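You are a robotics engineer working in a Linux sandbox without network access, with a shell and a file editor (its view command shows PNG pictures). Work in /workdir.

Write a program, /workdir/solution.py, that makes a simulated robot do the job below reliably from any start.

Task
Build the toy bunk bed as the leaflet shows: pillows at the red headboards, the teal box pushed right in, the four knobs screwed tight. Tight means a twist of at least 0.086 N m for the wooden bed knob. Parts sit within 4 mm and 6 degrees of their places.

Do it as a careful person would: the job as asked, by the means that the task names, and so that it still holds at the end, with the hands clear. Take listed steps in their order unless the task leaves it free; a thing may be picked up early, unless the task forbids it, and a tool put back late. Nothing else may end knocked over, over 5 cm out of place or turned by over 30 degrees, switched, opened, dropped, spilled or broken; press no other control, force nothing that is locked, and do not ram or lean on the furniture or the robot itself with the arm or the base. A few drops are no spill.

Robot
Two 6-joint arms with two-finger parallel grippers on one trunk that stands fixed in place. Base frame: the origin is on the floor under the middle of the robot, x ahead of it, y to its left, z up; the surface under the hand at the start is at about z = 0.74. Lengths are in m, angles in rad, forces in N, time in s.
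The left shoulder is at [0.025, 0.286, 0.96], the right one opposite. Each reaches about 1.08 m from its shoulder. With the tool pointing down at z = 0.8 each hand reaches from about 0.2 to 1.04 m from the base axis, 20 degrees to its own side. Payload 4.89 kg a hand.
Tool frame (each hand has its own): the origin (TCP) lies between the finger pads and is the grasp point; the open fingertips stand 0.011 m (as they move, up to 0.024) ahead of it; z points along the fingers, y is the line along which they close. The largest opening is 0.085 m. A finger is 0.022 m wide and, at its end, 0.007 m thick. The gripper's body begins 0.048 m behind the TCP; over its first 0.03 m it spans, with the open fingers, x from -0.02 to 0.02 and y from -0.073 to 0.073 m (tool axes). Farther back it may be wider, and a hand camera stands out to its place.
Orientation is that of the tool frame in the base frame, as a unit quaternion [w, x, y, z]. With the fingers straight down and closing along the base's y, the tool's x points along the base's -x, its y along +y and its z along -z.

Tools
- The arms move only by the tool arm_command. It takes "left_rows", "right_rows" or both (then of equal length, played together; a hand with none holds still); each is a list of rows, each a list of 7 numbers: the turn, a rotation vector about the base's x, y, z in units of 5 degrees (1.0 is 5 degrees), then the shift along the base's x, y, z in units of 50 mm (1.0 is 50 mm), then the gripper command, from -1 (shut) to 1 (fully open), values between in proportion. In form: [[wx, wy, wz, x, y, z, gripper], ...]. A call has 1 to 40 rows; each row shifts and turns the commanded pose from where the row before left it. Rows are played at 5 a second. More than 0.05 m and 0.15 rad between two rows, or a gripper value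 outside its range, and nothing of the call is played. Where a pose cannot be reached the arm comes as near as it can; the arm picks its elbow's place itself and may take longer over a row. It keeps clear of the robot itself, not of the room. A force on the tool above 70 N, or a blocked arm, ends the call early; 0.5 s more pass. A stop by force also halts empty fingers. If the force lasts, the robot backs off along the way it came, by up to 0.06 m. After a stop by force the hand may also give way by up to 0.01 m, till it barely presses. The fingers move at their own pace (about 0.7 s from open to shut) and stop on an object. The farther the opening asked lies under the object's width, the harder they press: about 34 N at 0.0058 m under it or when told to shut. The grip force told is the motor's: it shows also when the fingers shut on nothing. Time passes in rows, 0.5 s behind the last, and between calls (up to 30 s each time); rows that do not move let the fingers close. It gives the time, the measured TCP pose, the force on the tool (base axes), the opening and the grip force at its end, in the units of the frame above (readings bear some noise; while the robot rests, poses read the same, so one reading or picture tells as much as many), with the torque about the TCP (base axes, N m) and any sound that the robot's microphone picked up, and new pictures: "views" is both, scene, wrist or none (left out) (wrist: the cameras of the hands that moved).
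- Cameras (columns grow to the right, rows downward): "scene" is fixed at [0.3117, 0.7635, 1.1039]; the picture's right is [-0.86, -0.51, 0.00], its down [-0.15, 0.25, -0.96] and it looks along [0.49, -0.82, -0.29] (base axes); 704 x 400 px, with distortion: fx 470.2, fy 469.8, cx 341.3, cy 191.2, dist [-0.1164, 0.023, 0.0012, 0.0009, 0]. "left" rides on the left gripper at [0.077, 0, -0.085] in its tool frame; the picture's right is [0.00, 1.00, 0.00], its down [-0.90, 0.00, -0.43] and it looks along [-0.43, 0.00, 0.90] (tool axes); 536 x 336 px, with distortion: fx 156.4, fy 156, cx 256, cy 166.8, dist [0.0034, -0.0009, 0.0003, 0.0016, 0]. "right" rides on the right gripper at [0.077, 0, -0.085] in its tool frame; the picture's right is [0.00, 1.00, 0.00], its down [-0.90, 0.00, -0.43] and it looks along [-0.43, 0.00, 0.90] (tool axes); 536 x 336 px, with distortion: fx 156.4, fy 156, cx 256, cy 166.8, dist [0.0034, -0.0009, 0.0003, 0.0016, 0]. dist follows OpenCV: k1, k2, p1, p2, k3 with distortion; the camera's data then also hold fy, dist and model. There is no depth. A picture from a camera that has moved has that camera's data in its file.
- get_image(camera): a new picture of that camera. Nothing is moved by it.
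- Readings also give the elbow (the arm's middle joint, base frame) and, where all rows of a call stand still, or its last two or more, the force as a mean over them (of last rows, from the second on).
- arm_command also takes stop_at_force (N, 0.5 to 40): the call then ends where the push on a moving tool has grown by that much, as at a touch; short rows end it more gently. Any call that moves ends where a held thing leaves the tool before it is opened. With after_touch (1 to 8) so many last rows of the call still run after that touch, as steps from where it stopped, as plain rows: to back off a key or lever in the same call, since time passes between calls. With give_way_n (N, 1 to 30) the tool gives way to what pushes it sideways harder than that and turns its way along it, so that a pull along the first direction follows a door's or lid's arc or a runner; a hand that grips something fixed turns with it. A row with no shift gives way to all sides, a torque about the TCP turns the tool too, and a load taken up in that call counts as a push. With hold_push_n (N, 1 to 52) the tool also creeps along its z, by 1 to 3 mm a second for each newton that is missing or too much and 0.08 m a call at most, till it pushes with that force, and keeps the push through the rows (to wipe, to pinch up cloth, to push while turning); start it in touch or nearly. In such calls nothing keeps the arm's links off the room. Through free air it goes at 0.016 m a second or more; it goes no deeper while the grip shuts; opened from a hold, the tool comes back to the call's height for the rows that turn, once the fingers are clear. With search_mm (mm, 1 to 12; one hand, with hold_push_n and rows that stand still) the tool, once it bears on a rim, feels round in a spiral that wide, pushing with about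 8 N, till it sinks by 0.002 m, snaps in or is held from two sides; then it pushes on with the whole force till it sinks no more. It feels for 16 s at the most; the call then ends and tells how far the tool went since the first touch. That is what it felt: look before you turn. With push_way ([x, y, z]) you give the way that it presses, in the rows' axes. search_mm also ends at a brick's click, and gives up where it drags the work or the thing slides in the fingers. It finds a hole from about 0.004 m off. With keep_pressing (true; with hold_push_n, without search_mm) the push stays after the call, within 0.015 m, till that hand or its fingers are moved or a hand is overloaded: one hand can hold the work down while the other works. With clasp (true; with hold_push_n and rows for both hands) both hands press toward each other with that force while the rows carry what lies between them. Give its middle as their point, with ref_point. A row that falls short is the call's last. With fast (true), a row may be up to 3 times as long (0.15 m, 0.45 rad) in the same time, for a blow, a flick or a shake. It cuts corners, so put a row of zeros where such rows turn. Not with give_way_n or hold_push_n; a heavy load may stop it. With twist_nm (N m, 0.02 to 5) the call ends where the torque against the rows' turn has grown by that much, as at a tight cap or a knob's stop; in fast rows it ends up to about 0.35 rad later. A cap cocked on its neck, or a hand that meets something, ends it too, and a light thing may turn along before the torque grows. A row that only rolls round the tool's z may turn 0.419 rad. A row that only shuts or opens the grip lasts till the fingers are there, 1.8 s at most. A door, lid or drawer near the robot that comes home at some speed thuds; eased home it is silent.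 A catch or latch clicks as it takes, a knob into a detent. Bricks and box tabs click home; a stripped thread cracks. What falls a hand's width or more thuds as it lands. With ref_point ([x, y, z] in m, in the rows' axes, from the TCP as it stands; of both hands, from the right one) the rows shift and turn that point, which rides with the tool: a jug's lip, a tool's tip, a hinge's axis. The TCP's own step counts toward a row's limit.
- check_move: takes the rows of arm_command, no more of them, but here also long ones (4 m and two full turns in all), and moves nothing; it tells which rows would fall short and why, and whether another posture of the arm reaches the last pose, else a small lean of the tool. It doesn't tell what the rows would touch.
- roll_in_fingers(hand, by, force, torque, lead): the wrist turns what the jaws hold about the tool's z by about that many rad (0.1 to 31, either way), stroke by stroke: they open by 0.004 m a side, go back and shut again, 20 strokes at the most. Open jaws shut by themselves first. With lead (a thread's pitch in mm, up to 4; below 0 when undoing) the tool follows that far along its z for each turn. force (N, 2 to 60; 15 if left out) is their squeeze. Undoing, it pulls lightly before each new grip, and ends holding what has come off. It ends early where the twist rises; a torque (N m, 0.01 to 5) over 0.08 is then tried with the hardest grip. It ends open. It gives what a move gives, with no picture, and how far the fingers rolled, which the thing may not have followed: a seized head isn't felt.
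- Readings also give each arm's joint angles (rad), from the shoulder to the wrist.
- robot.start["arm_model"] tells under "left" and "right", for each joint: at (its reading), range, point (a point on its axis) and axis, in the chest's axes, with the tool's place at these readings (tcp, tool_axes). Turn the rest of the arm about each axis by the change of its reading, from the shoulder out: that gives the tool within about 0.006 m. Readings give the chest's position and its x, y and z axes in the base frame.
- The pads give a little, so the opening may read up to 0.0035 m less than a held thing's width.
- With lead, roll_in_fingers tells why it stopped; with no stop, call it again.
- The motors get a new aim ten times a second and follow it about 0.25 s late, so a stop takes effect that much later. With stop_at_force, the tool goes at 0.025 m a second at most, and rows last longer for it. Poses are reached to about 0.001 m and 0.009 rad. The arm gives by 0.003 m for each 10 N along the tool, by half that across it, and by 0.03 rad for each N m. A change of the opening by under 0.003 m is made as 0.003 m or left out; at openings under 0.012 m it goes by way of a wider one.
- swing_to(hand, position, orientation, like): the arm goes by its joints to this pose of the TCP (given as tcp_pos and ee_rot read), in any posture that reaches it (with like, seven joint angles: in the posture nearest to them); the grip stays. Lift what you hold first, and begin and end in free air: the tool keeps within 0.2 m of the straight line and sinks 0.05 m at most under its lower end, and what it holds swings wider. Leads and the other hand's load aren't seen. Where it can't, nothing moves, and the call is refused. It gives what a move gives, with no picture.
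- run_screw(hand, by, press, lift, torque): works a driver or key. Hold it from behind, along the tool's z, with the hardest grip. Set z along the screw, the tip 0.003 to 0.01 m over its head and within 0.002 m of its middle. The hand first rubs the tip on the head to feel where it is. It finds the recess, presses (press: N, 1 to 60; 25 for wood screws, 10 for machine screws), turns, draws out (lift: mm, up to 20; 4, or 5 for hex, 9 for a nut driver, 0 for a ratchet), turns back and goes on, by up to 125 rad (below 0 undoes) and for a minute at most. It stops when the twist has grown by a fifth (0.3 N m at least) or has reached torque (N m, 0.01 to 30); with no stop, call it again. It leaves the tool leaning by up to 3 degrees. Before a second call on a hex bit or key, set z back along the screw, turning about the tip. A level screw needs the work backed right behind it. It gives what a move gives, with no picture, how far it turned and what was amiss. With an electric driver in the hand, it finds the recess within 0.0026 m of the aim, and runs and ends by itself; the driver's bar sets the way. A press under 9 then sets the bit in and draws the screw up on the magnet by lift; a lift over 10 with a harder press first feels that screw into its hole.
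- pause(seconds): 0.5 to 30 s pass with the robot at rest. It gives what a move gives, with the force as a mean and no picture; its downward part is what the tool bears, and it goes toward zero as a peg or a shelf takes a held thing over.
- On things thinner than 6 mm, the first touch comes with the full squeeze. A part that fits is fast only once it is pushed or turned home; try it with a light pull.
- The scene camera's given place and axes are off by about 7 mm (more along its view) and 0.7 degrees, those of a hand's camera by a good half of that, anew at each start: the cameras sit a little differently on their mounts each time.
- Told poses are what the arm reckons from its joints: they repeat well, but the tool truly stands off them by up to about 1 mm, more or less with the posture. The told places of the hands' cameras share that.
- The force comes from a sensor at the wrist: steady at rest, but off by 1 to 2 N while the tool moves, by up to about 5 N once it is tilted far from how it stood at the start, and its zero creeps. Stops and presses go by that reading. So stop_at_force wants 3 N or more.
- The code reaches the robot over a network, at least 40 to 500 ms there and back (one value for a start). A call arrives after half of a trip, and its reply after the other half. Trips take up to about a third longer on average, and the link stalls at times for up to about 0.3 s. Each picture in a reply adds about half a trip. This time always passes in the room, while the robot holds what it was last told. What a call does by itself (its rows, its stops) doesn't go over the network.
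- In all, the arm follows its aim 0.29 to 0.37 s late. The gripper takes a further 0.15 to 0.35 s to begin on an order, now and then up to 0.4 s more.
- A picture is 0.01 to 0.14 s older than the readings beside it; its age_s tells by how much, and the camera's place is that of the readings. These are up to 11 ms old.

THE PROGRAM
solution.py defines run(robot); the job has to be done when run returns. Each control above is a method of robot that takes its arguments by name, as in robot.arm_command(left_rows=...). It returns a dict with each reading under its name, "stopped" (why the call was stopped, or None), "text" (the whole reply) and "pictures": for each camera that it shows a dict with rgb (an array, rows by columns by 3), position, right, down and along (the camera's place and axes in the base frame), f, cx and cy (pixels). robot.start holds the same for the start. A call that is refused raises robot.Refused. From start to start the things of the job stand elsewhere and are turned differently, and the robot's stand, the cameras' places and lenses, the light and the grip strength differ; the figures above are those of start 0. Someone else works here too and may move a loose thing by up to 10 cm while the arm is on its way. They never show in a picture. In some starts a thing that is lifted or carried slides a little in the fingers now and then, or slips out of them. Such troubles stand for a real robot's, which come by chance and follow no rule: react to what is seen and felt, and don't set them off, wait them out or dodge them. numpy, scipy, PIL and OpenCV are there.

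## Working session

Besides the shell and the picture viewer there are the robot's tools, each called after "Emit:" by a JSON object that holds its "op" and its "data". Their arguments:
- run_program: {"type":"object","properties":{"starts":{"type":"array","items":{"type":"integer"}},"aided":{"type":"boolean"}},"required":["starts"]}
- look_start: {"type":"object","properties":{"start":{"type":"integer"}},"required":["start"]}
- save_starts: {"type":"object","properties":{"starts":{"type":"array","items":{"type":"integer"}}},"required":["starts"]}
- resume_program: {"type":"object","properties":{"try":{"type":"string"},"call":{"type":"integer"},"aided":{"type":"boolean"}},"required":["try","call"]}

Start 0 reads:
clock: 0.0
left_tcp_pos: [0.5381, 0.1572, 1.0916]
left_ee_rot: [0.0, 0.0, 1.0, 0.0]
left_force: [0.0, 0.0, 0.0]
left_wrist_torque: [0.0, 0.0, 0.0]
left_opening: 0.0853
left_grasp_force: 0.0
left_joint angles: [0.255, 0.094, 0.0, 1.602, 1.696, 1.571, 0.255]
left_elbow: [0.097, 0.403, 1.383]
right_tcp_pos: [0.5951, -0.3354, 1.0495]
right_ee_rot: [0.001, 0.001, 1.0, 0.0]
right_force: [0.0, 0.0, 0.0]
right_wrist_torque: [0.0, 0.0, 0.0]
right_opening: 0.0853
right_grasp_force: 0.0
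right_joint angles: [-0.093, 0.103, 0.0, 1.703, 1.806, 1.571, -0.093]
right_elbow: [0.104, -0.4171, 1.383]
chest position: [0.0001, 0.0, 0.9599]
chest axes: [[1.0, -0.0002, 0.0], [0.0002, 1.0, 0.0], [0.0, 0.0, 1.0]]
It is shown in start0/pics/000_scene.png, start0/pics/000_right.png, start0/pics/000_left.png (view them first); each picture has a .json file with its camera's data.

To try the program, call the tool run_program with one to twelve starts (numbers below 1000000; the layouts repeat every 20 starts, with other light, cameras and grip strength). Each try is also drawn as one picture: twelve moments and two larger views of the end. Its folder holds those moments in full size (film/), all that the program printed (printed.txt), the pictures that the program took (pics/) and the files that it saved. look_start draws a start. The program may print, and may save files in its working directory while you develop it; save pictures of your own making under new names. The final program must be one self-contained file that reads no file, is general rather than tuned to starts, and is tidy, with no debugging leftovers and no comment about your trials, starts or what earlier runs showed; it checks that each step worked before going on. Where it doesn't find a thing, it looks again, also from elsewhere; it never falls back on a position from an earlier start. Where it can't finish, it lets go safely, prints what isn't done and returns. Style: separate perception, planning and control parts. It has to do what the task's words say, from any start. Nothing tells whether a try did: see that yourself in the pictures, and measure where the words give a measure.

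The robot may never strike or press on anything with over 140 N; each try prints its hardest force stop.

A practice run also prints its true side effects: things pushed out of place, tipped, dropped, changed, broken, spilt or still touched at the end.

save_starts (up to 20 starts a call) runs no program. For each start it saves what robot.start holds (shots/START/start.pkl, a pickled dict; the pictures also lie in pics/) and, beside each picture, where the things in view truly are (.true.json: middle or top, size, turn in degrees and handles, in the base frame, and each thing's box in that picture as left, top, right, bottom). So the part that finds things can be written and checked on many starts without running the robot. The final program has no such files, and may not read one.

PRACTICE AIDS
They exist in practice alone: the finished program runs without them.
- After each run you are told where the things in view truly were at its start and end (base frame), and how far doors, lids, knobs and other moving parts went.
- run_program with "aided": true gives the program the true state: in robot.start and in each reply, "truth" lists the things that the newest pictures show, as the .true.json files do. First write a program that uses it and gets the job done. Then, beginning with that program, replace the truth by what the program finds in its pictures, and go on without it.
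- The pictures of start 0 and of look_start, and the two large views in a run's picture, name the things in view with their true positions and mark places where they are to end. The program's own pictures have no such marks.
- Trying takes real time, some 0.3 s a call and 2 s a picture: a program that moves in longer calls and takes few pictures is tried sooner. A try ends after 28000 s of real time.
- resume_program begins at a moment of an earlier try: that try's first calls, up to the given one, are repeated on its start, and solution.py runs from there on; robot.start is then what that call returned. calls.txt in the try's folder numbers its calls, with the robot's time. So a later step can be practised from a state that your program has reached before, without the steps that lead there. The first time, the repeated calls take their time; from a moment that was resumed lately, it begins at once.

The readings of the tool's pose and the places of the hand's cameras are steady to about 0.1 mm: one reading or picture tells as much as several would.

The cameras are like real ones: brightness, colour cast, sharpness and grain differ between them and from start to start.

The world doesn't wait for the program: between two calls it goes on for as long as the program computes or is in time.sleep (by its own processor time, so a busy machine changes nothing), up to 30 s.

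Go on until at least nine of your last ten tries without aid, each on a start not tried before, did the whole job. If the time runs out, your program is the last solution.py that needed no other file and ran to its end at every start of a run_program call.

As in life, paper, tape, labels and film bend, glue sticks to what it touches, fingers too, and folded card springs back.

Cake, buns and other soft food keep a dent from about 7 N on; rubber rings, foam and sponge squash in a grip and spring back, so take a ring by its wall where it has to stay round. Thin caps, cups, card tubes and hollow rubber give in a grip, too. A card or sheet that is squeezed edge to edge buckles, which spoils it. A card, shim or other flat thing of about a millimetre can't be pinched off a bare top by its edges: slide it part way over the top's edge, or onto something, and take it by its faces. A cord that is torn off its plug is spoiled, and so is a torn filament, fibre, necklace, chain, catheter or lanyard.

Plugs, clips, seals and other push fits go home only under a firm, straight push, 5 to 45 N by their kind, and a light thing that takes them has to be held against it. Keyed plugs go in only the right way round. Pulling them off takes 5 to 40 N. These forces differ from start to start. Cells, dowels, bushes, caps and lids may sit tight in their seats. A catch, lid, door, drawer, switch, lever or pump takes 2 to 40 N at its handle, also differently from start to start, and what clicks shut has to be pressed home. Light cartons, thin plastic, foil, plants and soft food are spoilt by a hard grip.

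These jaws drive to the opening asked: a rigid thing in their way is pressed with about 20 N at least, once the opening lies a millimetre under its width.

```bash
cd /workdir; ls -laR . | head -50; cat start0/pics/*.json; nproc; free -g; python3 -V; pip list 2>/dev/null
```

```text
.:
total 16
drwxr-xr-x  4 agent agent 4096 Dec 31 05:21 .
drwxr-xr-x 22 root  root  4096 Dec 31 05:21 ..
drwxr-xr-x  2 agent agent 4096 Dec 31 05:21 pics
drwxr-xr-x  3 agent agent 4096 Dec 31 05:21 start0

./pics:
total 8
drwxr-xr-x 2 agent agent 4096 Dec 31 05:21 .
drwxr-xr-x 4 agent agent 4096 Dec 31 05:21 ..

./start0:
total 12
drwxr-xr-x 3 agent agent 4096 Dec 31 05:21 .
drwxr-xr-x 4 agent agent 4096 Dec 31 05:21 ..
drwxr-xr-x 2 agent agent 4096 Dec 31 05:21 pics

./start0/pics:
total 1064
drwxr-xr-x 2 agent agent   4096 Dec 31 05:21 .
drwxr-xr-x 3 agent agent   4096 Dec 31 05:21 ..
-rw-r--r-- 1 agent agent    270 Jan  1  1970 000_left.json
-rw-r--r-- 1 agent agent 307610 Jan  1  1970 000_left.png
-rw-r--r-- 1 agent agent    273 Jan  1  1970 000_right.json
-rw-r--r-- 1 agent agent 273092 Jan  1  1970 000_right.png
-rw-r--r-- 1 agent agent    275 Jan  1  1970 000_scene.json
-rw-r--r-- 1 agent agent 481276 Jan  1  1970 000_scene.png
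{"position": [0.4614, 0.1568, 1.176], "right": [-0.0007, 1.0, 0.0016], "down": [0.9033, -0.0001, 0.429], "along": [0.429, 0.0018, -0.9033], "f": 156.4, "cx": 256.0, "cy": 166.8, "fy": 156.0, "dist": [0.0034, -0.0009, 0.0003, 0.0016, 0], "model": "radial", "age_s": 0.03}{"position": [0.5181, -0.3357, 1.1336], "right": [0.0006, 1.0, 0.0011], "down": [0.9027, -0.001, 0.4303], "along": [0.4303, 0.0007, -0.9027], "f": 156.4, "cx": 256.0, "cy": 166.8, "fy": 156.0, "dist": [0.0034, -0.0009, 0.0003, 0.0016, 0], "model": "radial", "age_s": 0.053}{"position": [0.3117, 0.7635, 1.1039], "right": [-0.8609, -0.5087, 0.0], "down": [-0.1465, 0.2479, -0.9577], "along": [0.4872, -0.8245, -0.2879], "f": 470.2, "cx": 341.3, "cy": 191.2, "fy": 469.8, "dist": [-0.1164, 0.023, 0.0012, 0.0009, 0], "model": "radial", "age_s": 0.09}2
               total        used        free      shared  buff/cache   available
Mem:               3           0           3           0           0           3
Swap:              0           0           0
Python 3.13.15
```

View /workdir/start0/pics/000_scene.png

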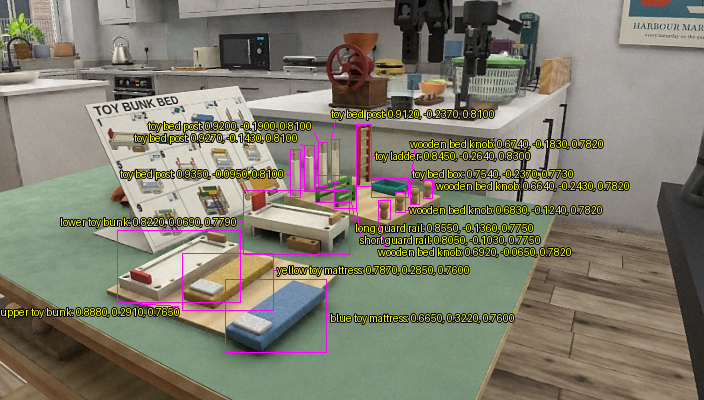

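View /workdir/start0/pics/000_right.png

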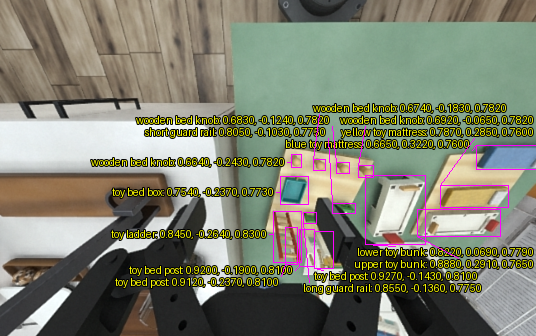

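View /workdir/start0/pics/000_left.png

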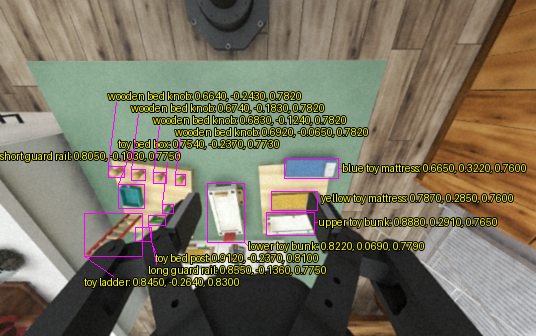

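Emit:
{"op": "save_starts", "data": {"starts": [0,1,2,3,4,5,6,7,8,9,10,11,12,13,14,15,16,17,18,19]}}

```text
shots/0: start.pkl, pics/000_scene.true.json, pics/000_right.true.json, pics/000_left.true.json
shots/1: start.pkl, pics/000_scene.true.json, pics/000_right.true.json, pics/000_left.true.json
shots/2: start.pkl, pics/000_scene.true.json, pics/000_right.true.json, pics/000_left.true.json
shots/3: start.pkl, pics/000_scene.true.json, pics/000_right.true.json, pics/000_left.true.json
shots/4: start.pkl, pics/000_scene.true.json, pics/000_right.true.json, pics/000_left.true.json
shots/5: start.pkl, pics/000_scene.true.json, pics/000_right.true.json, pics/000_left.true.json
shots/6: start.pkl, pics/000_scene.true.json, pics/000_right.true.json, pics/000_left.true.json
shots/7: start.pkl, pics/000_scene.true.json, pics/000_right.true.json, pics/000_left.true.json
shots/8: start.pkl, pics/000_scene.true.json, pics/000_right.true.json, pics/000_left.true.json
shots/9: start.pkl, pics/000_scene.true.json, pics/000_right.true.json, pics/000_left.true.json
shots/10: start.pkl, pics/000_scene.true.json, pics/000_right.true.json, pics/000_left.true.json
shots/11: start.pkl, pics/000_scene.true.json, pics/000_right.true.json, pics/000_left.true.json
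shots/12: start.pkl, pics/000_scene.true.json, pics/000_right.true.json, pics/000_left.true.json
shots/13: start.pkl, pics/000_scene.true.json, pics/000_right.true.json, pics/000_left.true.json
shots/14: start.pkl, pics/000_scene.true.json, pics/000_right.true.json, pics/000_left.true.json
shots/15: start.pkl, pics/000_scene.true.json, pics/000_right.true.json, pics/000_left.true.json
shots/16: start.pkl, pics/000_scene.true.json, pics/000_right.true.json, pics/000_left.true.json
shots/17: start.pkl, pics/000_scene.true.json, pics/000_right.true.json, pics/000_left.true.json
shots/18: start.pkl, pics/000_scene.true.json, pics/000_right.true.json, pics/000_left.true.json
shots/19: start.pkl, pics/000_scene.true.json, pics/000_right.true.json, pics/000_left.true.json
```

```bash
cd /workdir; ls shots/0/pics; cat shots/0/pics/000_scene.true.json; echo; python3 -c "
import pickle
d=pickle.load(open('shots/0/start.pkl','rb'))
for k,v in d.items():
    if k!='pictures': print(k, ':', v)
print({k:{a:(b if a!='rgb' else b.shape) for a,b in v.items()} for k,v in d['pictures'].items()})
"; python3 -c "
import cv2, scipy, numpy; print(cv2.__version__, scipy.__version__, numpy.__version__)
"; python3 -c "import matplotlib" ; python3 -c "import numba"; which gcc g++
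```

```text
000_left.json
000_left.png
000_left.true.json
000_right.json
000_right.png
000_right.true.json
000_scene.json
000_scene.png
000_scene.true.json
{"time_s": 0.0, "things": [{"name": "lower toy bunk", "centre": [0.822, 0.069, 0.779], "size": [0.19, 0.103, 0.078], "yaw": -175.0, "tilt": 0, "foot_top_z": [0.74, 0.818], "box": [243, 190, 349, 254]}, {"name": "upper toy bunk", "centre": [0.888, 0.291, 0.765], "size": [0.19, 0.086, 0.033], "yaw": -86.0, "tilt": 0, "foot_top_z": [0.749, 0.782], "box": [117, 230, 240, 302]}, {"name": "blue toy mattress", "centre": [0.665, 0.322, 0.76], "size": [0.149, 0.059, 0.023], "yaw": -90.0, "tilt": 0, "foot_top_z": [0.749, 0.772], "box": [225, 279, 326, 352]}, {"name": "yellow toy mattress", "centre": [0.787, 0.285, 0.76], "size": [0.149, 0.059, 0.023], "yaw": -86.0, "tilt": 0, "foot_top_z": [0.749, 0.772], "box": [182, 253, 273, 310]}, {"name": "toy bed post", "centre": [0.935, -0.095, 0.81], "size": [0.016, 0.016, 0.13], "yaw": -99.0, "tilt": 0, "foot_top_z": [0.745, 0.875], "box": [290, 149, 300, 197]}, {"name": "toy bed post", "centre": [0.927, -0.143, 0.81], "size": [0.016, 0.016, 0.13], "yaw": -99.0, "tilt": 0, "foot_top_z": [0.745, 0.875], "box": [304, 145, 314, 191]}, {"name": "toy bed post", "centre": [0.92, -0.19, 0.81], "size": [0.016, 0.016, 0.13], "yaw": -99.0, "tilt": 0, "foot_top_z": [0.745, 0.875], "box": [318, 142, 327, 186]}, {"name": "toy bed post", "centre": [0.912, -0.237, 0.81], "size": [0.016, 0.016, 0.13], "yaw": -99.0, "tilt": 0, "foot_top_z": [0.745, 0.875], "box": [331, 139, 339, 182]}, {"name": "long guard rail", "centre": [0.855, -0.136, 0.775], "size": [0.12, 0.008, 0.047], "yaw": -99.0, "tilt": 0, "foot_top_z": [0.752, 0.799], "box": [315, 175, 351, 202]}, {"name": "short guard rail", "centre": [0.805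, -0.103, 0.775], "size": [0.068, 0.008, 0.047], "yaw": -99.0, "tilt": 0, "foot_top_z": [0.752, 0.799], "box": [334, 185, 356, 208]}, {"name": "toy ladder", "centre": [0.845, -0.264, 0.83], "size": [0.048, 0.008, 0.166], "yaw": -99.0, "tilt": 0, "foot_top_z": [0.747, 0.913], "box": [356, 124, 371, 186]}, {"name": "toy bed box", "centre": [0.754, -0.237, 0.773], "size": [0.056, 0.081, 0.02], "yaw": -99.0, "tilt": 0, "foot_top_z": [0.763, 0.782], "box": [371, 178, 408, 197]}, {"name": "wooden bed knob", "centre": [0.692, -0.065, 0.782], "size": [0.022, 0.022, 0.039], "yaw": -99.0, "tilt": 0, "foot_top_z": [0.763, 0.802], "box": [378, 200, 390, 219]}, {"name": "wooden bed knob", "centre": [0.683, -0.124, 0.782], "size": [0.022, 0.022, 0.039], "yaw": -99.0, "tilt": 0, "foot_top_z": [0.763, 0.802], "box": [395, 192, 405, 212]}, {"name": "wooden bed knob", "centre": [0.674, -0.183, 0.782], "size": [0.022, 0.022, 0.039], "yaw": -99.0, "tilt": 0, "foot_top_z": [0.763, 0.802], "box": [410, 187, 419, 204]}, {"name": "wooden bed knob", "centre": [0.664, -0.243, 0.782], "size": [0.022, 0.022, 0.039], "yaw": -99.0, "tilt": 0, "foot_top_z": [0.763, 0.802], "box": [423, 180, 432, 198]}]}
stopped : None
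text : clock: 0.0
left_tcp_pos: [0.5381, 0.1572, 1.0916]
left_ee_rot: [0.0, 0.0, 1.0, 0.0]
left_force: [0.0, 0.0, 0.0]
left_wrist_torque: [0.0, 0.0, 0.0]
left_opening: 0.0853
left_grasp_force: 0.0
left_joint angles: [0.255, 0.094, 0.0, 1.602, 1.696, 1.571, 0.255]
left_elbow: [0.097, 0.403, 1.383]
right_tcp_pos: [0.5951, -0.3354, 1.0495]
right_ee_rot: [0.001, 0.001, 1.0, 0.0]
right_force: [0.0, 0.0, 0.0]
right_wrist_torque: [0.0, 0.0, 0.0]
right_opening: 0.0853
right_grasp_force: 0.0
right_joint angles: [-0.093, 0.103, 0.0, 1.703, 1.806, 1.571, -0.093]
right_elbow: [0.104, -0.4171, 1.383]
chest position: [0.0001, 0.0, 0.9599]
chest axes: [[1.0, -0.0002, 0.0], [0.0002, 1.0, 0.0], [0.0, 0.0, 1.0]]
clock : 0.0
left_tcp_pos : [0.5381, 0.1572, 1.0916]
left_ee_rot : [0.0, 0.0, 1.0, 0.0]
left_force : [0.0, 0.0, 0.0]
left_wrist_torque : [0.0, 0.0, 0.0]
left_opening : 0.0853
left_grasp_force : 0.0
left_joint angles : [0.255, 0.094, 0.0, 1.602, 1.696, 1.571, 0.255]
left_elbow : [0.097, 0.403, 1.383]
right_tcp_pos : [0.5951, -0.3354, 1.0495]
right_ee_rot : [0.001, 0.001, 1.0, 0.0]
right_force : [0.0, 0.0, 0.0]
right_wrist_torque : [0.0, 0.0, 0.0]
right_opening : 0.0853
right_grasp_force : 0.0
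right_joint angles : [-0.093, 0.103, 0.0, 1.703, 1.806, 1.571, -0.093]
right_elbow : [0.104, -0.4171, 1.383]
chest position : [0.0001, 0.0, 0.9599]
chest axes : [[1.0, -0.0002, 0.0], [0.0002, 1.0, 0.0], [0.0, 0.0, 1.0]]
arm_model : {'left': {'at': [0.25464, 0.0946, 0.0, 1.60291, 1.69698, 1.57062, 0.25482], 'range': [[-2.96706, 2.96706], [-1.65806, 1.95477], [0.0, 0.0], [0.03491, 2.86234], [-1.15192, 4.76475], [-2.96706, 2.96706], [-3.05433, 3.05433]], 'point': [[0.06, 0.42, 0.0], [0.0252, 0.2864, 0.0], [0.0252, 0.2864, 0.0], [0.0971, 0.4031, 0.4231], [0.4734, 0.3052, 0.3736], [0.4414, 0.1823, 0.3736], [0.5382, 0.1571, 0.2735]], 'axis': [[0.0, 0.0, -1.0], [0.2518, 0.9678, 0.0], [0.0, 0.0, 0.0], [0.2518, 0.9678, 0.0], [-0.2518, -0.9678, 0.0], [0.9678, -0.2518, -0.0005], [0.0006, 0.0001, 1.0]], 'slides': [False, False, False, False, False, False, False], 'tcp': [0.5381, 0.1571, 0.1315], 'tool_axes': [[-1.0, -0.0002, 0.0006], [-0.0002, 1.0, -0.0001], [-0.0006, -0.0001, -1.0]]}, 'right': {'at': [-0.0925, 0.10245, 0.0, 1.70327, 1.80659, 1.57115, -0.0918], 'range': [[-2.96706, 2.96706], [-1.65806, 1.95477], [0.0, 0.0], [0.03491, 2.86234], [-1.15192, 4.76475], [-2.96706, 2.96706], [-3.05433, 3.05433]], 'point': [[0.06, -0.42, 0.0], [0.0728, -0.2826, 0.0], [0.0728, -0.2826, 0.0], [0.1039, -0.417, 0.4228], [0.4835, -0.4523, 0.3316], [0.4953, -0.3258, 0.3316], [0.5949, -0.3351, 0.2317]], 'axis': [[0.0, 0.0, 1.0], [0.0924, 0.9957, 0.0], [0.0, 0.0, 0.0], [0.0924, 0.9957, 0.0], [-0.0924, -0.9957, 0.0], [-0.9957, 0.0924, -0.001], [0.001, -0.0005, -1.0]], 'slides': [False, False, False, False, False, False, False], 'tcp': [0.5951, -0.3352, 0.0896], 'tool_axes': [[-1.0, 0.0008, -0.001], [0.0008, 1.0, -0.0005], [0.001, -0.0005, -1.0]]}}
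{'scene': {'position': array([0.3117, 0.7635, 1.1039]), 'right': array([-0.8609, -0.5087,  0.    ]), 'down': array([-0.1465,  0.2479, -0.9577]), 'along': array([ 0.4872, -0.8245, -0.2879]), 'f': 470.2, 'cx': 341.3, 'cy': 191.2, 'fy': 469.8, 'dist': array([-0.1164,  0.023 ,  0.0012,  0.0009,  0.    ]), 'model': 'radial', 'age_s': 0.09, 'rgb': (400, 704, 3)}, 'right': {'position': array([ 0.5181, -0.3357,  1.1336]), 'right': array([6.0e-04, 1.0e+00, 1.1e-03]), 'down': array([ 0.9027, -0.001 ,  0.4303]), 'along': array([ 4.303e-01,  7.000e-04, -9.027e-01]), 'f': 156.4, 'cx': 256.0, 'cy': 166.8, 'fy': 156.0, 'dist': array([ 0.0034, -0.0009,  0.0003,  0.0016,  0.    ]), 'model': 'radial', 'age_s': 0.053, 'rgb': (336, 536, 3)}, 'left': {'position': array([0.4614, 0.1568, 1.176 ]), 'right': array([-7.0e-04,  1.0e+00,  1.6e-03]), 'down': array([ 9.033e-01, -1.000e-04,  4.290e-01]), 'along': array([ 0.429 ,  0.0018, -0.9033]), 'f': 156.4, 'cx': 256.0, 'cy': 166.8, 'fy': 156.0, 'dist': array([ 0.0034, -0.0009,  0.0003,  0.0016,  0.    ]), 'model': 'radial', 'age_s': 0.03, 'rgb': (336, 536, 3)}}
4.12.0 1.16.1 2.3.5Traceback (most recent call last):
  File "<string>", line 1, in <module>
    import matplotlib
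ModuleNotFoundError: No module named 'matplotlib'
Traceback (most recent call last):
  File "<string>", line 1, in <module>
    import numba
ModuleNotFoundError: No module named 'numba'
which: no gcc in (/usr/local/sbin:/usr/local/bin:/usr/sbin:/usr/bin:/sbin:/bin)
which: no g++ in (/usr/local/sbin:/usr/local/bin:/usr/sbin:/usr/bin:/sbin:/bin)
```

```bash
cd /workdir; mkdir -p v; python3 -c "
import cv2, numpy as np
ims=[cv2.imread(f'shots/{i}/pics/000_scene.png') for i in range(20)]
for i,m in enumerate(ims): cv2.putText(m,str(i),(5,25),0,0.9,(0,0,255),2)
for k in range(0,20,6):
    s=ims[k:k+6]
    while len(s)<6: s.append(np.zeros_like(ims[0]))
    cv2.imwrite(f'v/scenes{k}.png',np.vstack([np.hstack(s[j:j+2]) for j in (0,2,4)]))
"
```

```text
(no output)
```

View /workdir/v/scenes0.png

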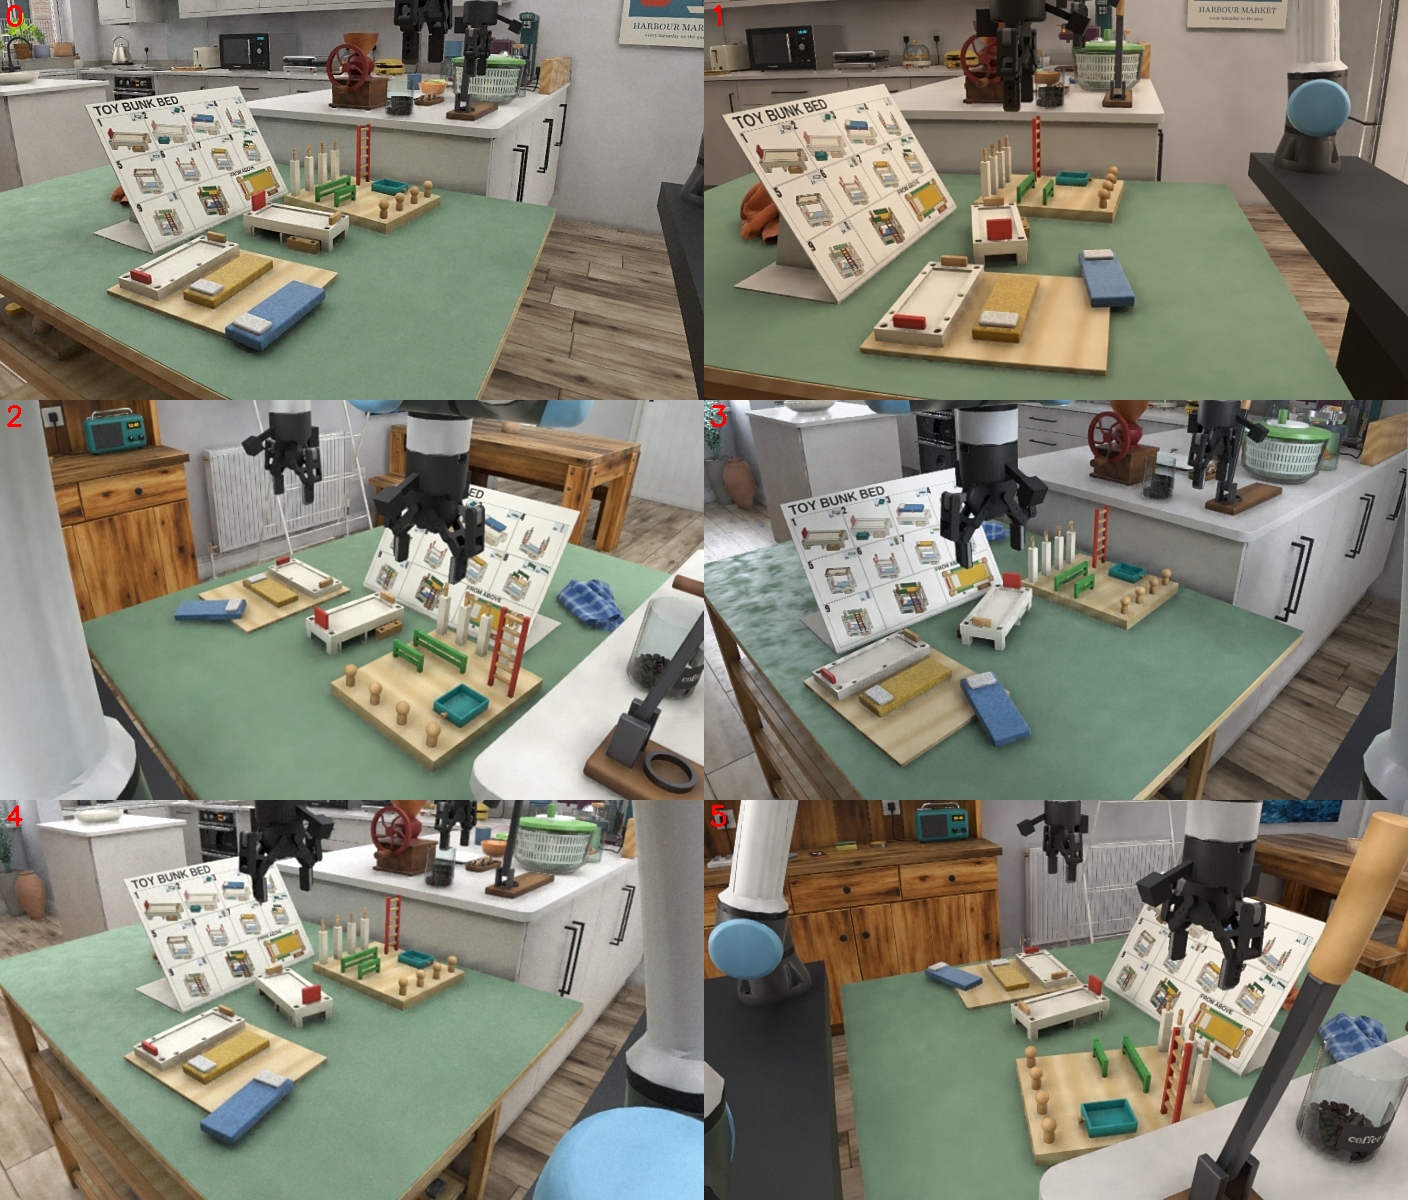

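View /workdir/v/scenes6.png

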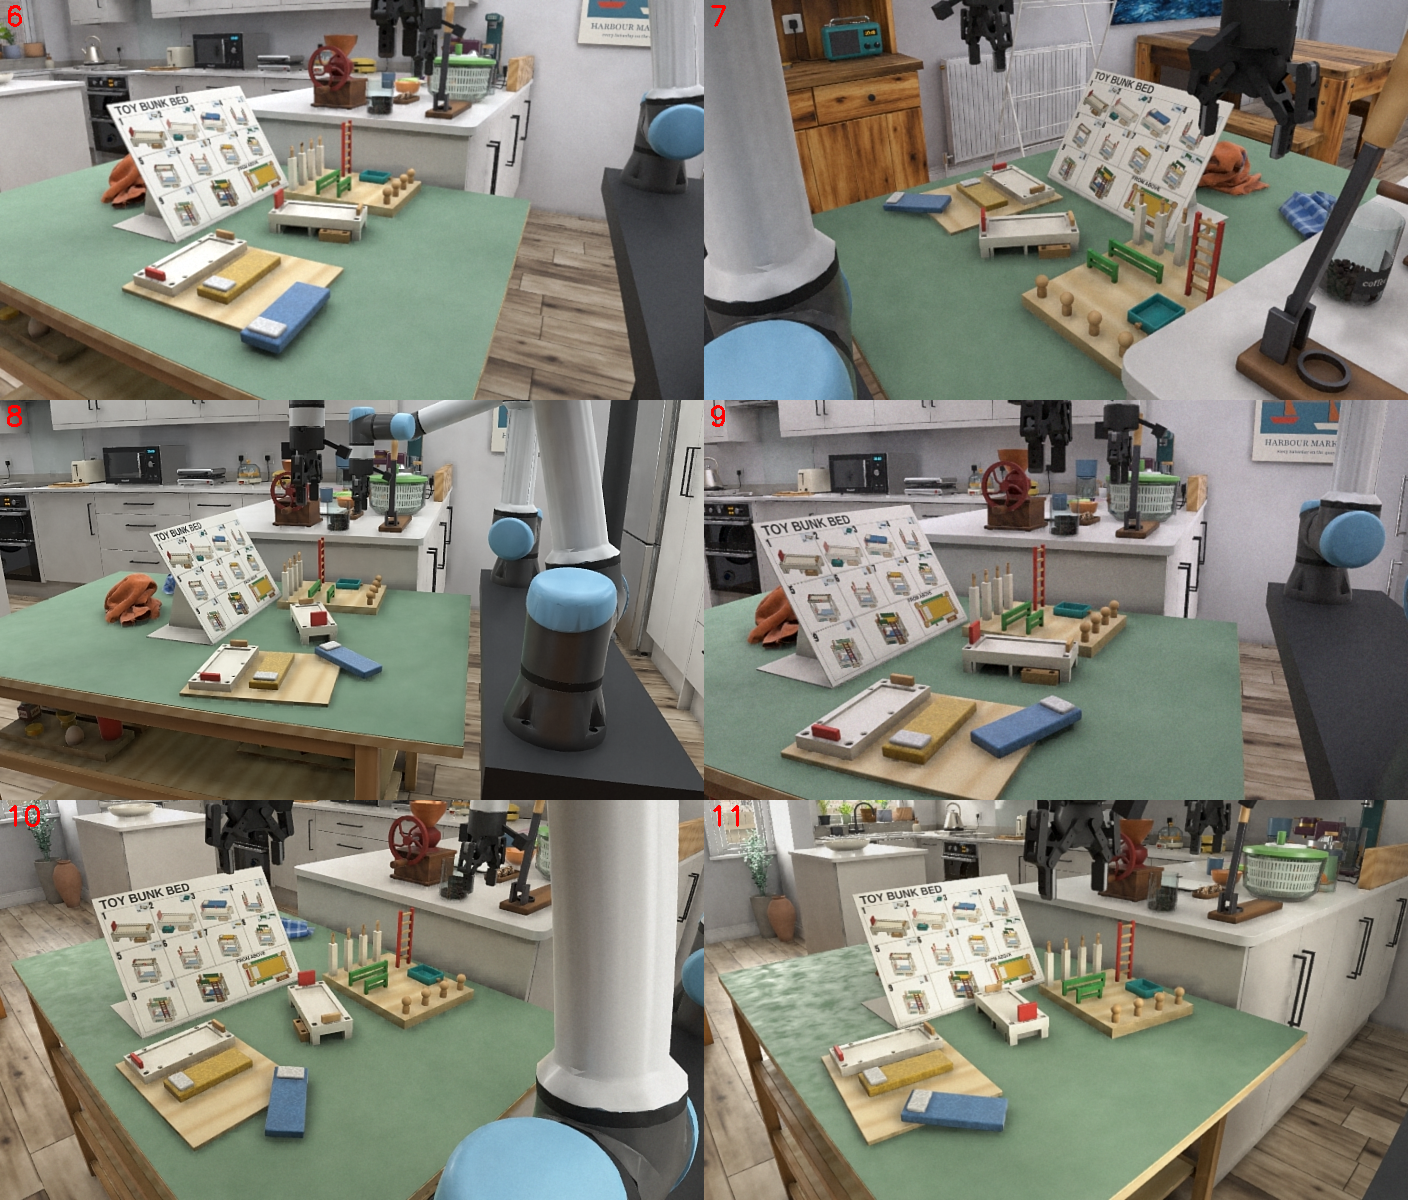

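View /workdir/v/scenes12.png

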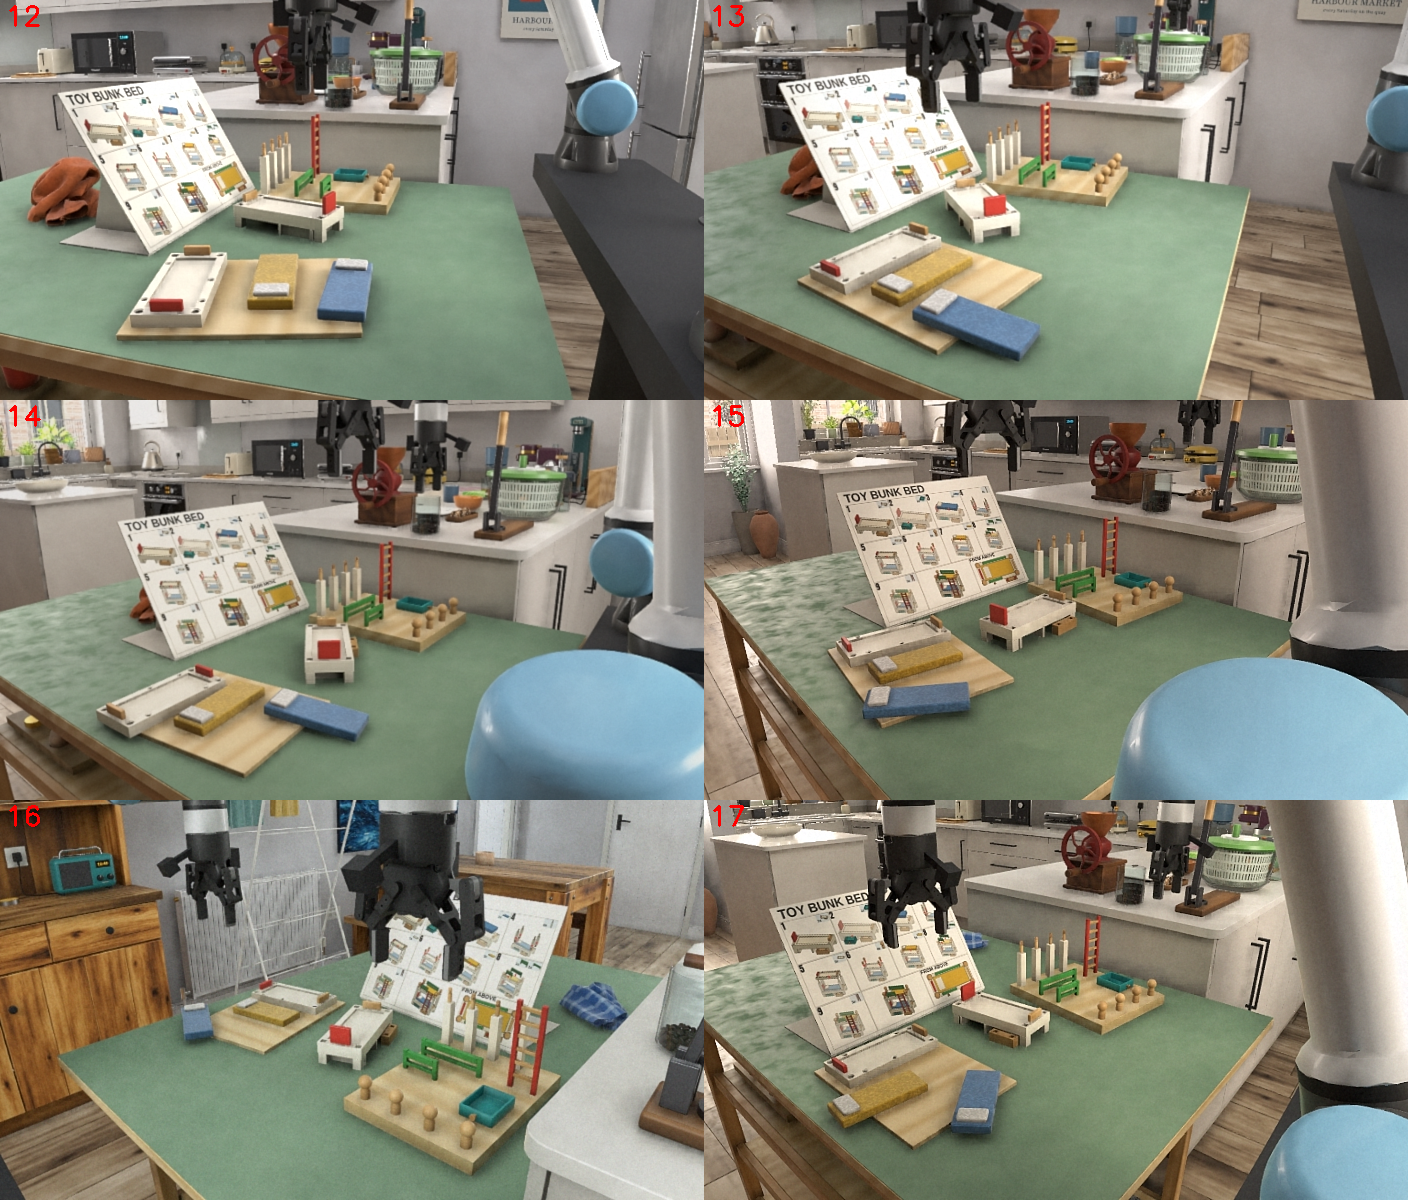

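```bash
cd /workdir; python3 -c "
import json,pickle,numpy as np
for i in range(20):
    T={}
    for c in ['scene','left','right']:
        for t in json.load(open(f'shots/{i}/pics/000_{c}.true.json'))['things']:
            T[(t['name'],tuple(t['centre']))]=t
    d=pickle.load(open(f'shots/{i}/start.pkl','rb'))
    seen=set(); s=''
    for (n,c),t in T.items():
        if n in seen or 'rail' in n or 'knob' in n or 'post' in n or 'ladder' in n: continue
        seen.add(n); s+=f' {n.replace(\"toy \",\"\")[:5]} {c[0]:.3f},{c[1]:.3f},{t[\"yaw\"]:.0f}'
    t=[t for t in T.values() if 'lower' in t['name']][0]
    print(i,len(T),s, t['size'],t['foot_top_z'])
for i in range(20):
    d=pickle.load(open(f'shots/{i}/start.pkl','rb'))
    p=d['pictures']
    print(i,d['left_tcp_pos'],d['right_tcp_pos'],d['chest position'][2],p['scene']['position'],p['scene']['f'],p['left']['f'],p['left']['dist'][:2],p['left']['rgb'].shape[:2],np.round(p['left']['position']-d['left_tcp_pos'],4),p['left']['along'])
"
```

```text
0 16  lower 0.822,0.069,-175 upper 0.888,0.291,-86 blue  0.665,0.322,-90 yello 0.787,0.285,-86 bed b 0.754,-0.237,-99 [0.19, 0.103, 0.078] [0.74, 0.818]
1 16  lower 0.702,0.007,-72 upper 0.735,0.248,-89 blue  0.515,0.146,103 yello 0.634,0.246,-89 bed b 0.608,-0.317,-94 [0.19, 0.103, 0.078] [0.74, 0.818]
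2 16  lower 0.638,0.042,-5 upper 0.693,0.295,-90 blue  0.442,0.305,135 yello 0.592,0.295,-90 bed b 0.571,-0.257,-92 [0.19, 0.103, 0.078] [0.74, 0.818]
3 16  lower 0.819,0.048,119 upper 0.840,0.314,-85 blue  0.598,0.236,163 yello 0.739,0.306,-85 bed b 0.736,-0.298,-85 [0.19, 0.103, 0.078] [0.74, 0.818]
4 16  lower 0.759,0.041,-15 upper 0.781,0.284,-85 blue  0.549,0.331,103 yello 0.680,0.275,-85 bed b 0.668,-0.279,-94 [0.19, 0.103, 0.078] [0.74, 0.818]
5 16  lower 0.620,0.158,-174 upper 0.683,0.373,-90 blue  0.457,0.417,-62 yello 0.582,0.373,-90 bed b 0.536,-0.185,-104 [0.19, 0.103, 0.078] [0.74, 0.818]
6 16  lower 0.728,0.073,-166 upper 0.832,0.325,-89 blue  0.603,0.383,-88 yello 0.731,0.323,-89 bed b 0.727,-0.246,-89 [0.19, 0.103, 0.078] [0.74, 0.818]
7 16  lower 0.562,0.006,-30 upper 0.690,0.241,-91 blue  0.450,0.294,-51 yello 0.589,0.242,-91 bed b 0.568,-0.321,-86 [0.19, 0.103, 0.078] [0.74, 0.818]
8 16  lower 0.575,-0.025,-62 upper 0.679,0.270,-83 blue  0.444,0.167,150 yello 0.579,0.258,-83 bed b 0.564,-0.353,-87 [0.19, 0.103, 0.078] [0.74, 0.818]
9 16  lower 0.611,0.094,-173 upper 0.731,0.356,-88 blue  0.515,0.303,63 yello 0.630,0.353,-88 bed b 0.599,-0.198,-96 [0.19, 0.103, 0.078] [0.74, 0.818]
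10 16  lower 0.678,0.080,156 upper 0.743,0.358,-88 blue  0.493,0.295,137 yello 0.642,0.355,-88 bed b 0.612,-0.224,-95 [0.19, 0.103, 0.078] [0.74, 0.818]
11 16  lower 0.850,-0.019,-14 upper 0.894,0.248,-97 blue  0.648,0.256,-136 yello 0.794,0.260,-97 bed b 0.729,-0.318,-102 [0.19, 0.103, 0.078] [0.74, 0.818]
12 16  lower 0.672,0.009,-13 upper 0.721,0.320,-74 blue  0.505,0.272,96 yello 0.609,0.268,-75 bed b 0.615,-0.284,-90 [0.19, 0.103, 0.078] [0.74, 0.818]
13 16  lower 0.794,-0.003,-39 upper 0.840,0.233,-98 blue  0.608,0.315,-179 yello 0.740,0.247,-98 bed b 0.734,-0.346,-85 [0.19, 0.103, 0.078] [0.74, 0.818]
14 16  lower 0.576,-0.057,-52 upper 0.685,0.250,91 blue  0.460,0.142,-166 yello 0.594,0.209,-83 bed b 0.564,-0.379,-91 [0.19, 0.103, 0.078] [0.74, 0.818]
15 16  lower 0.670,-0.014,-84 upper 0.787,0.226,-97 blue  0.577,0.299,-123 yello 0.686,0.238,-97 bed b 0.667,-0.342,-93 [0.19, 0.103, 0.078] [0.74, 0.818]
16 16  lower 0.786,-0.002,22 upper 0.839,0.261,-79 blue  0.609,0.317,-118 yello 0.740,0.242,-79 bed b 0.712,-0.314,-90 [0.19, 0.103, 0.078] [0.74, 0.818]
17 16  lower 0.730,0.057,-173 upper 0.793,0.295,-90 blue  0.563,0.274,-52 yello 0.686,0.375,-97 bed b 0.636,-0.256,-97 [0.19, 0.103, 0.078] [0.74, 0.818]
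18 16  lower 0.756,0.120,93 upper 0.843,0.345,-90 blue  0.636,0.239,98 yello 0.742,0.345,-90 bed b 0.744,-0.254,-82 [0.19, 0.103, 0.078] [0.74, 0.818]
19 16  lower 0.749,0.092,-104 upper 0.845,0.356,-89 blue  0.611,0.278,32 yello 0.739,0.426,-82 bed b 0.712,-0.239,-95 [0.19, 0.103, 0.078] [0.74, 0.818]
0 [0.5381, 0.1572, 1.0916] [0.5951, -0.3354, 1.0495] 0.9599 [0.3117 0.7635 1.1039] 470.2 156.4 [ 0.0034 -0.0009] (336, 536) [-0.0767 -0.0004  0.0844] [ 0.429   0.0018 -0.9033]
1 [0.6382, 0.132, 1.0124] [0.6127, -0.4378, 1.0765] 0.96 [0.491  0.8145 1.092 ] 510.2 156.4 [ 0.0034 -0.0009] (336, 536) [-0.0769  0.      0.0843] [ 0.4294 -0.0012 -0.9032]
2 [0.5712, 0.1593, 1.0223] [0.5208, -0.2075, 1.0145] 0.96 [ 0.0471 -0.5668  1.2783] 483.5 156.4 [ 0.0034 -0.0009] (336, 536) [-0.0768  0.0002  0.0844] [ 4.303e-01  2.000e-04 -9.026e-01]
3 [0.6088, 0.2158, 1.0106] [0.5524, -0.2836, 1.0374] 0.9599 [0.1035 0.6236 1.266 ] 510.2 156.4 [ 0.0034 -0.0009] (336, 536) [-0.077   0.0002  0.0841] [ 4.300e-01 -8.000e-04 -9.028e-01]
4 [0.6303, 0.1703, 1.0349] [0.6306, -0.348, 1.0502] 0.9599 [0.0726 0.6502 1.2088] 478.7 156.4 [ 0.0034 -0.0009] (336, 536) [-0.0768 -0.0001  0.0845] [ 0.4309 -0.001  -0.9024]
5 [0.6824, 0.2856, 1.0184] [0.6197, -0.237, 1.0241] 0.9599 [ 0.2384 -0.6328  1.2545] 474.0 156.4 [ 0.0034 -0.0009] (336, 536) [-0.0768  0.0003  0.0844] [ 4.296e-01 -5.000e-04 -9.030e-01]
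6 [0.5091, 0.2351, 1.1079] [0.6248, -0.2892, 1.0482] 0.9602 [0.2986 0.845  1.118 ] 457.1 156.4 [ 0.0034 -0.0009] (336, 536) [-0.0767  0.0002  0.0844] [ 4.303e-01 -6.000e-04 -9.027e-01]
7 [0.5495, 0.1117, 1.0893] [0.5711, -0.4172, 1.0819] 0.96 [ 0.0808 -0.7283  1.2671] 509.5 156.4 [ 0.0034 -0.0009] (336, 536) [-0.0768  0.0003  0.0844] [ 0.4307 -0.002  -0.9025]
8 [0.5549, 0.0789, 1.0882] [0.5387, -0.39, 1.0079] 0.9601 [0.2044 1.1474 1.2045] 510.2 156.4 [ 0.0034 -0.0009] (336, 536) [-0.0769  0.0005  0.0844] [ 0.4308 -0.001  -0.9024]
9 [0.5271, 0.1925, 1.0925] [0.5112, -0.2301, 1.0663] 0.9602 [0.2876 0.8858 1.0823] 508.8 156.4 [ 0.0034 -0.0009] (336, 536) [-0.077   0.0003  0.0843] [ 0.4305  0.0037 -0.9026]
10 [0.6367, 0.233, 1.1075] [0.5074, -0.2379, 1.0174] 0.9601 [1.2000e-03 6.4940e-01 1.2551e+00] 476.2 156.4 [ 0.0034 -0.0009] (336, 536) [-0.0766  0.0003  0.0843] [ 0.4302  0.0015 -0.9027]
11 [0.5482, 0.1172, 1.0794] [0.6511, -0.3927, 1.0962] 0.9601 [0.1182 0.5702 1.1802] 475.2 156.4 [ 0.0034 -0.0009] (336, 536) [-0.077   0.0002  0.0841] [ 4.308e-01 -1.000e-04 -9.025e-01]
12 [0.5873, 0.1479, 1.0174] [0.7177, -0.3323, 1.0214] 0.9601 [0.3752 0.8762 1.0762] 510.2 156.4 [ 0.0034 -0.0009] (336, 536) [-0.0768  0.0002  0.0841] [ 4.298e-01 -3.000e-04 -9.029e-01]
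13 [0.6875, 0.2232, 1.0114] [0.5263, -0.3798, 1.1029] 0.96 [0.3129 0.7496 1.1062] 499.0 156.4 [ 0.0034 -0.0009] (336, 536) [-0.0769  0.      0.0844] [ 4.289e-01 -4.000e-04 -9.033e-01]
14 [0.4736, 0.0241, 1.1108] [0.5687, -0.4339, 1.0489] 0.9598 [0.0498 0.653  1.1349] 510.2 156.4 [ 0.0034 -0.0009] (336, 536) [-0.0767  0.0002  0.0843] [ 4.298e-01 -2.000e-04 -9.030e-01]
15 [0.6136, 0.1222, 1.0746] [0.5836, -0.4441, 1.1067] 0.9601 [0.0034 0.589  1.1343] 491.5 156.4 [ 0.0034 -0.0009] (336, 536) [-0.0766  0.0004  0.0842] [ 0.4318 -0.001  -0.9019]
16 [0.6072, 0.1947, 1.0036] [0.5355, -0.3011, 1.0388] 0.9599 [ 0.1182 -0.5981  1.1984] 509.0 156.4 [ 0.0034 -0.0009] (336, 536) [-0.0771  0.      0.0846] [ 4.290e-01 -6.000e-04 -9.033e-01]
17 [0.688, 0.2697, 1.0038] [0.551, -0.3047, 1.0024] 0.9599 [0.0841 0.6965 1.2221] 488.8 156.4 [ 0.0034 -0.0009] (336, 536) [-0.0768 -0.0003  0.0845] [ 0.4313  0.     -0.9022]
18 [0.6274, 0.2476, 1.0492] [0.5344, -0.2686, 1.0473] 0.9599 [0.1398 0.7364 1.0829] 510.2 156.4 [ 0.0034 -0.0009] (336, 536) [-0.0773  0.0005  0.084 ] [ 4.310e-01 -8.000e-04 -9.024e-01]
19 [0.6243, 0.2006, 1.0886] [0.5965, -0.1872, 1.0736] 0.9599 [0.1679 0.7223 1.2896] 503.3 156.4 [ 0.0034 -0.0009] (336, 536) [-0.0764 -0.0001  0.0843] [ 0.4308 -0.001  -0.9025]
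```

```bash
cd /workdir; python3 -c "
import cv2, numpy as np
def crop(i,x0,y0,x1,y1,s=4):
    m=cv2.imread(f'shots/{i}/pics/000_scene.png')[y0:y1,x0:x1]
    return cv2.resize(m,None,fx=s,fy=s,interpolation=cv2.INTER_CUBIC)
cv2.imwrite('v/a.png',np.hstack([crop(1,10,80,260,310,5)]))
"
cat > solution.py <<'EOF'
import numpy as np, cv2, os, sys
from scipy.spatial.transform import Rotation as Rot
def run(robot):
    print(os.getcwd(), sys.version)
    print([a for a in dir(robot) if not a.startswith('_')])
    print(robot.start.get('truth'))
    r=robot.arm_command(left_rows=[[0,0,0,0.2,0,0,1]]*3, views='wrist')
    print(r['text']); print(r.keys())
    r=robot.get_image(camera='left')
    print(r['text']); print(r.keys())
    r=robot.check_move(left_rows=[[0,0,0,5,0,0,1],[0,0,0,8,0,0,1]])
    print(r)
    r=robot.pause(seconds=0.5)
    print(r['text']); print(r.keys())
EOF
```

```text
(no output)
```

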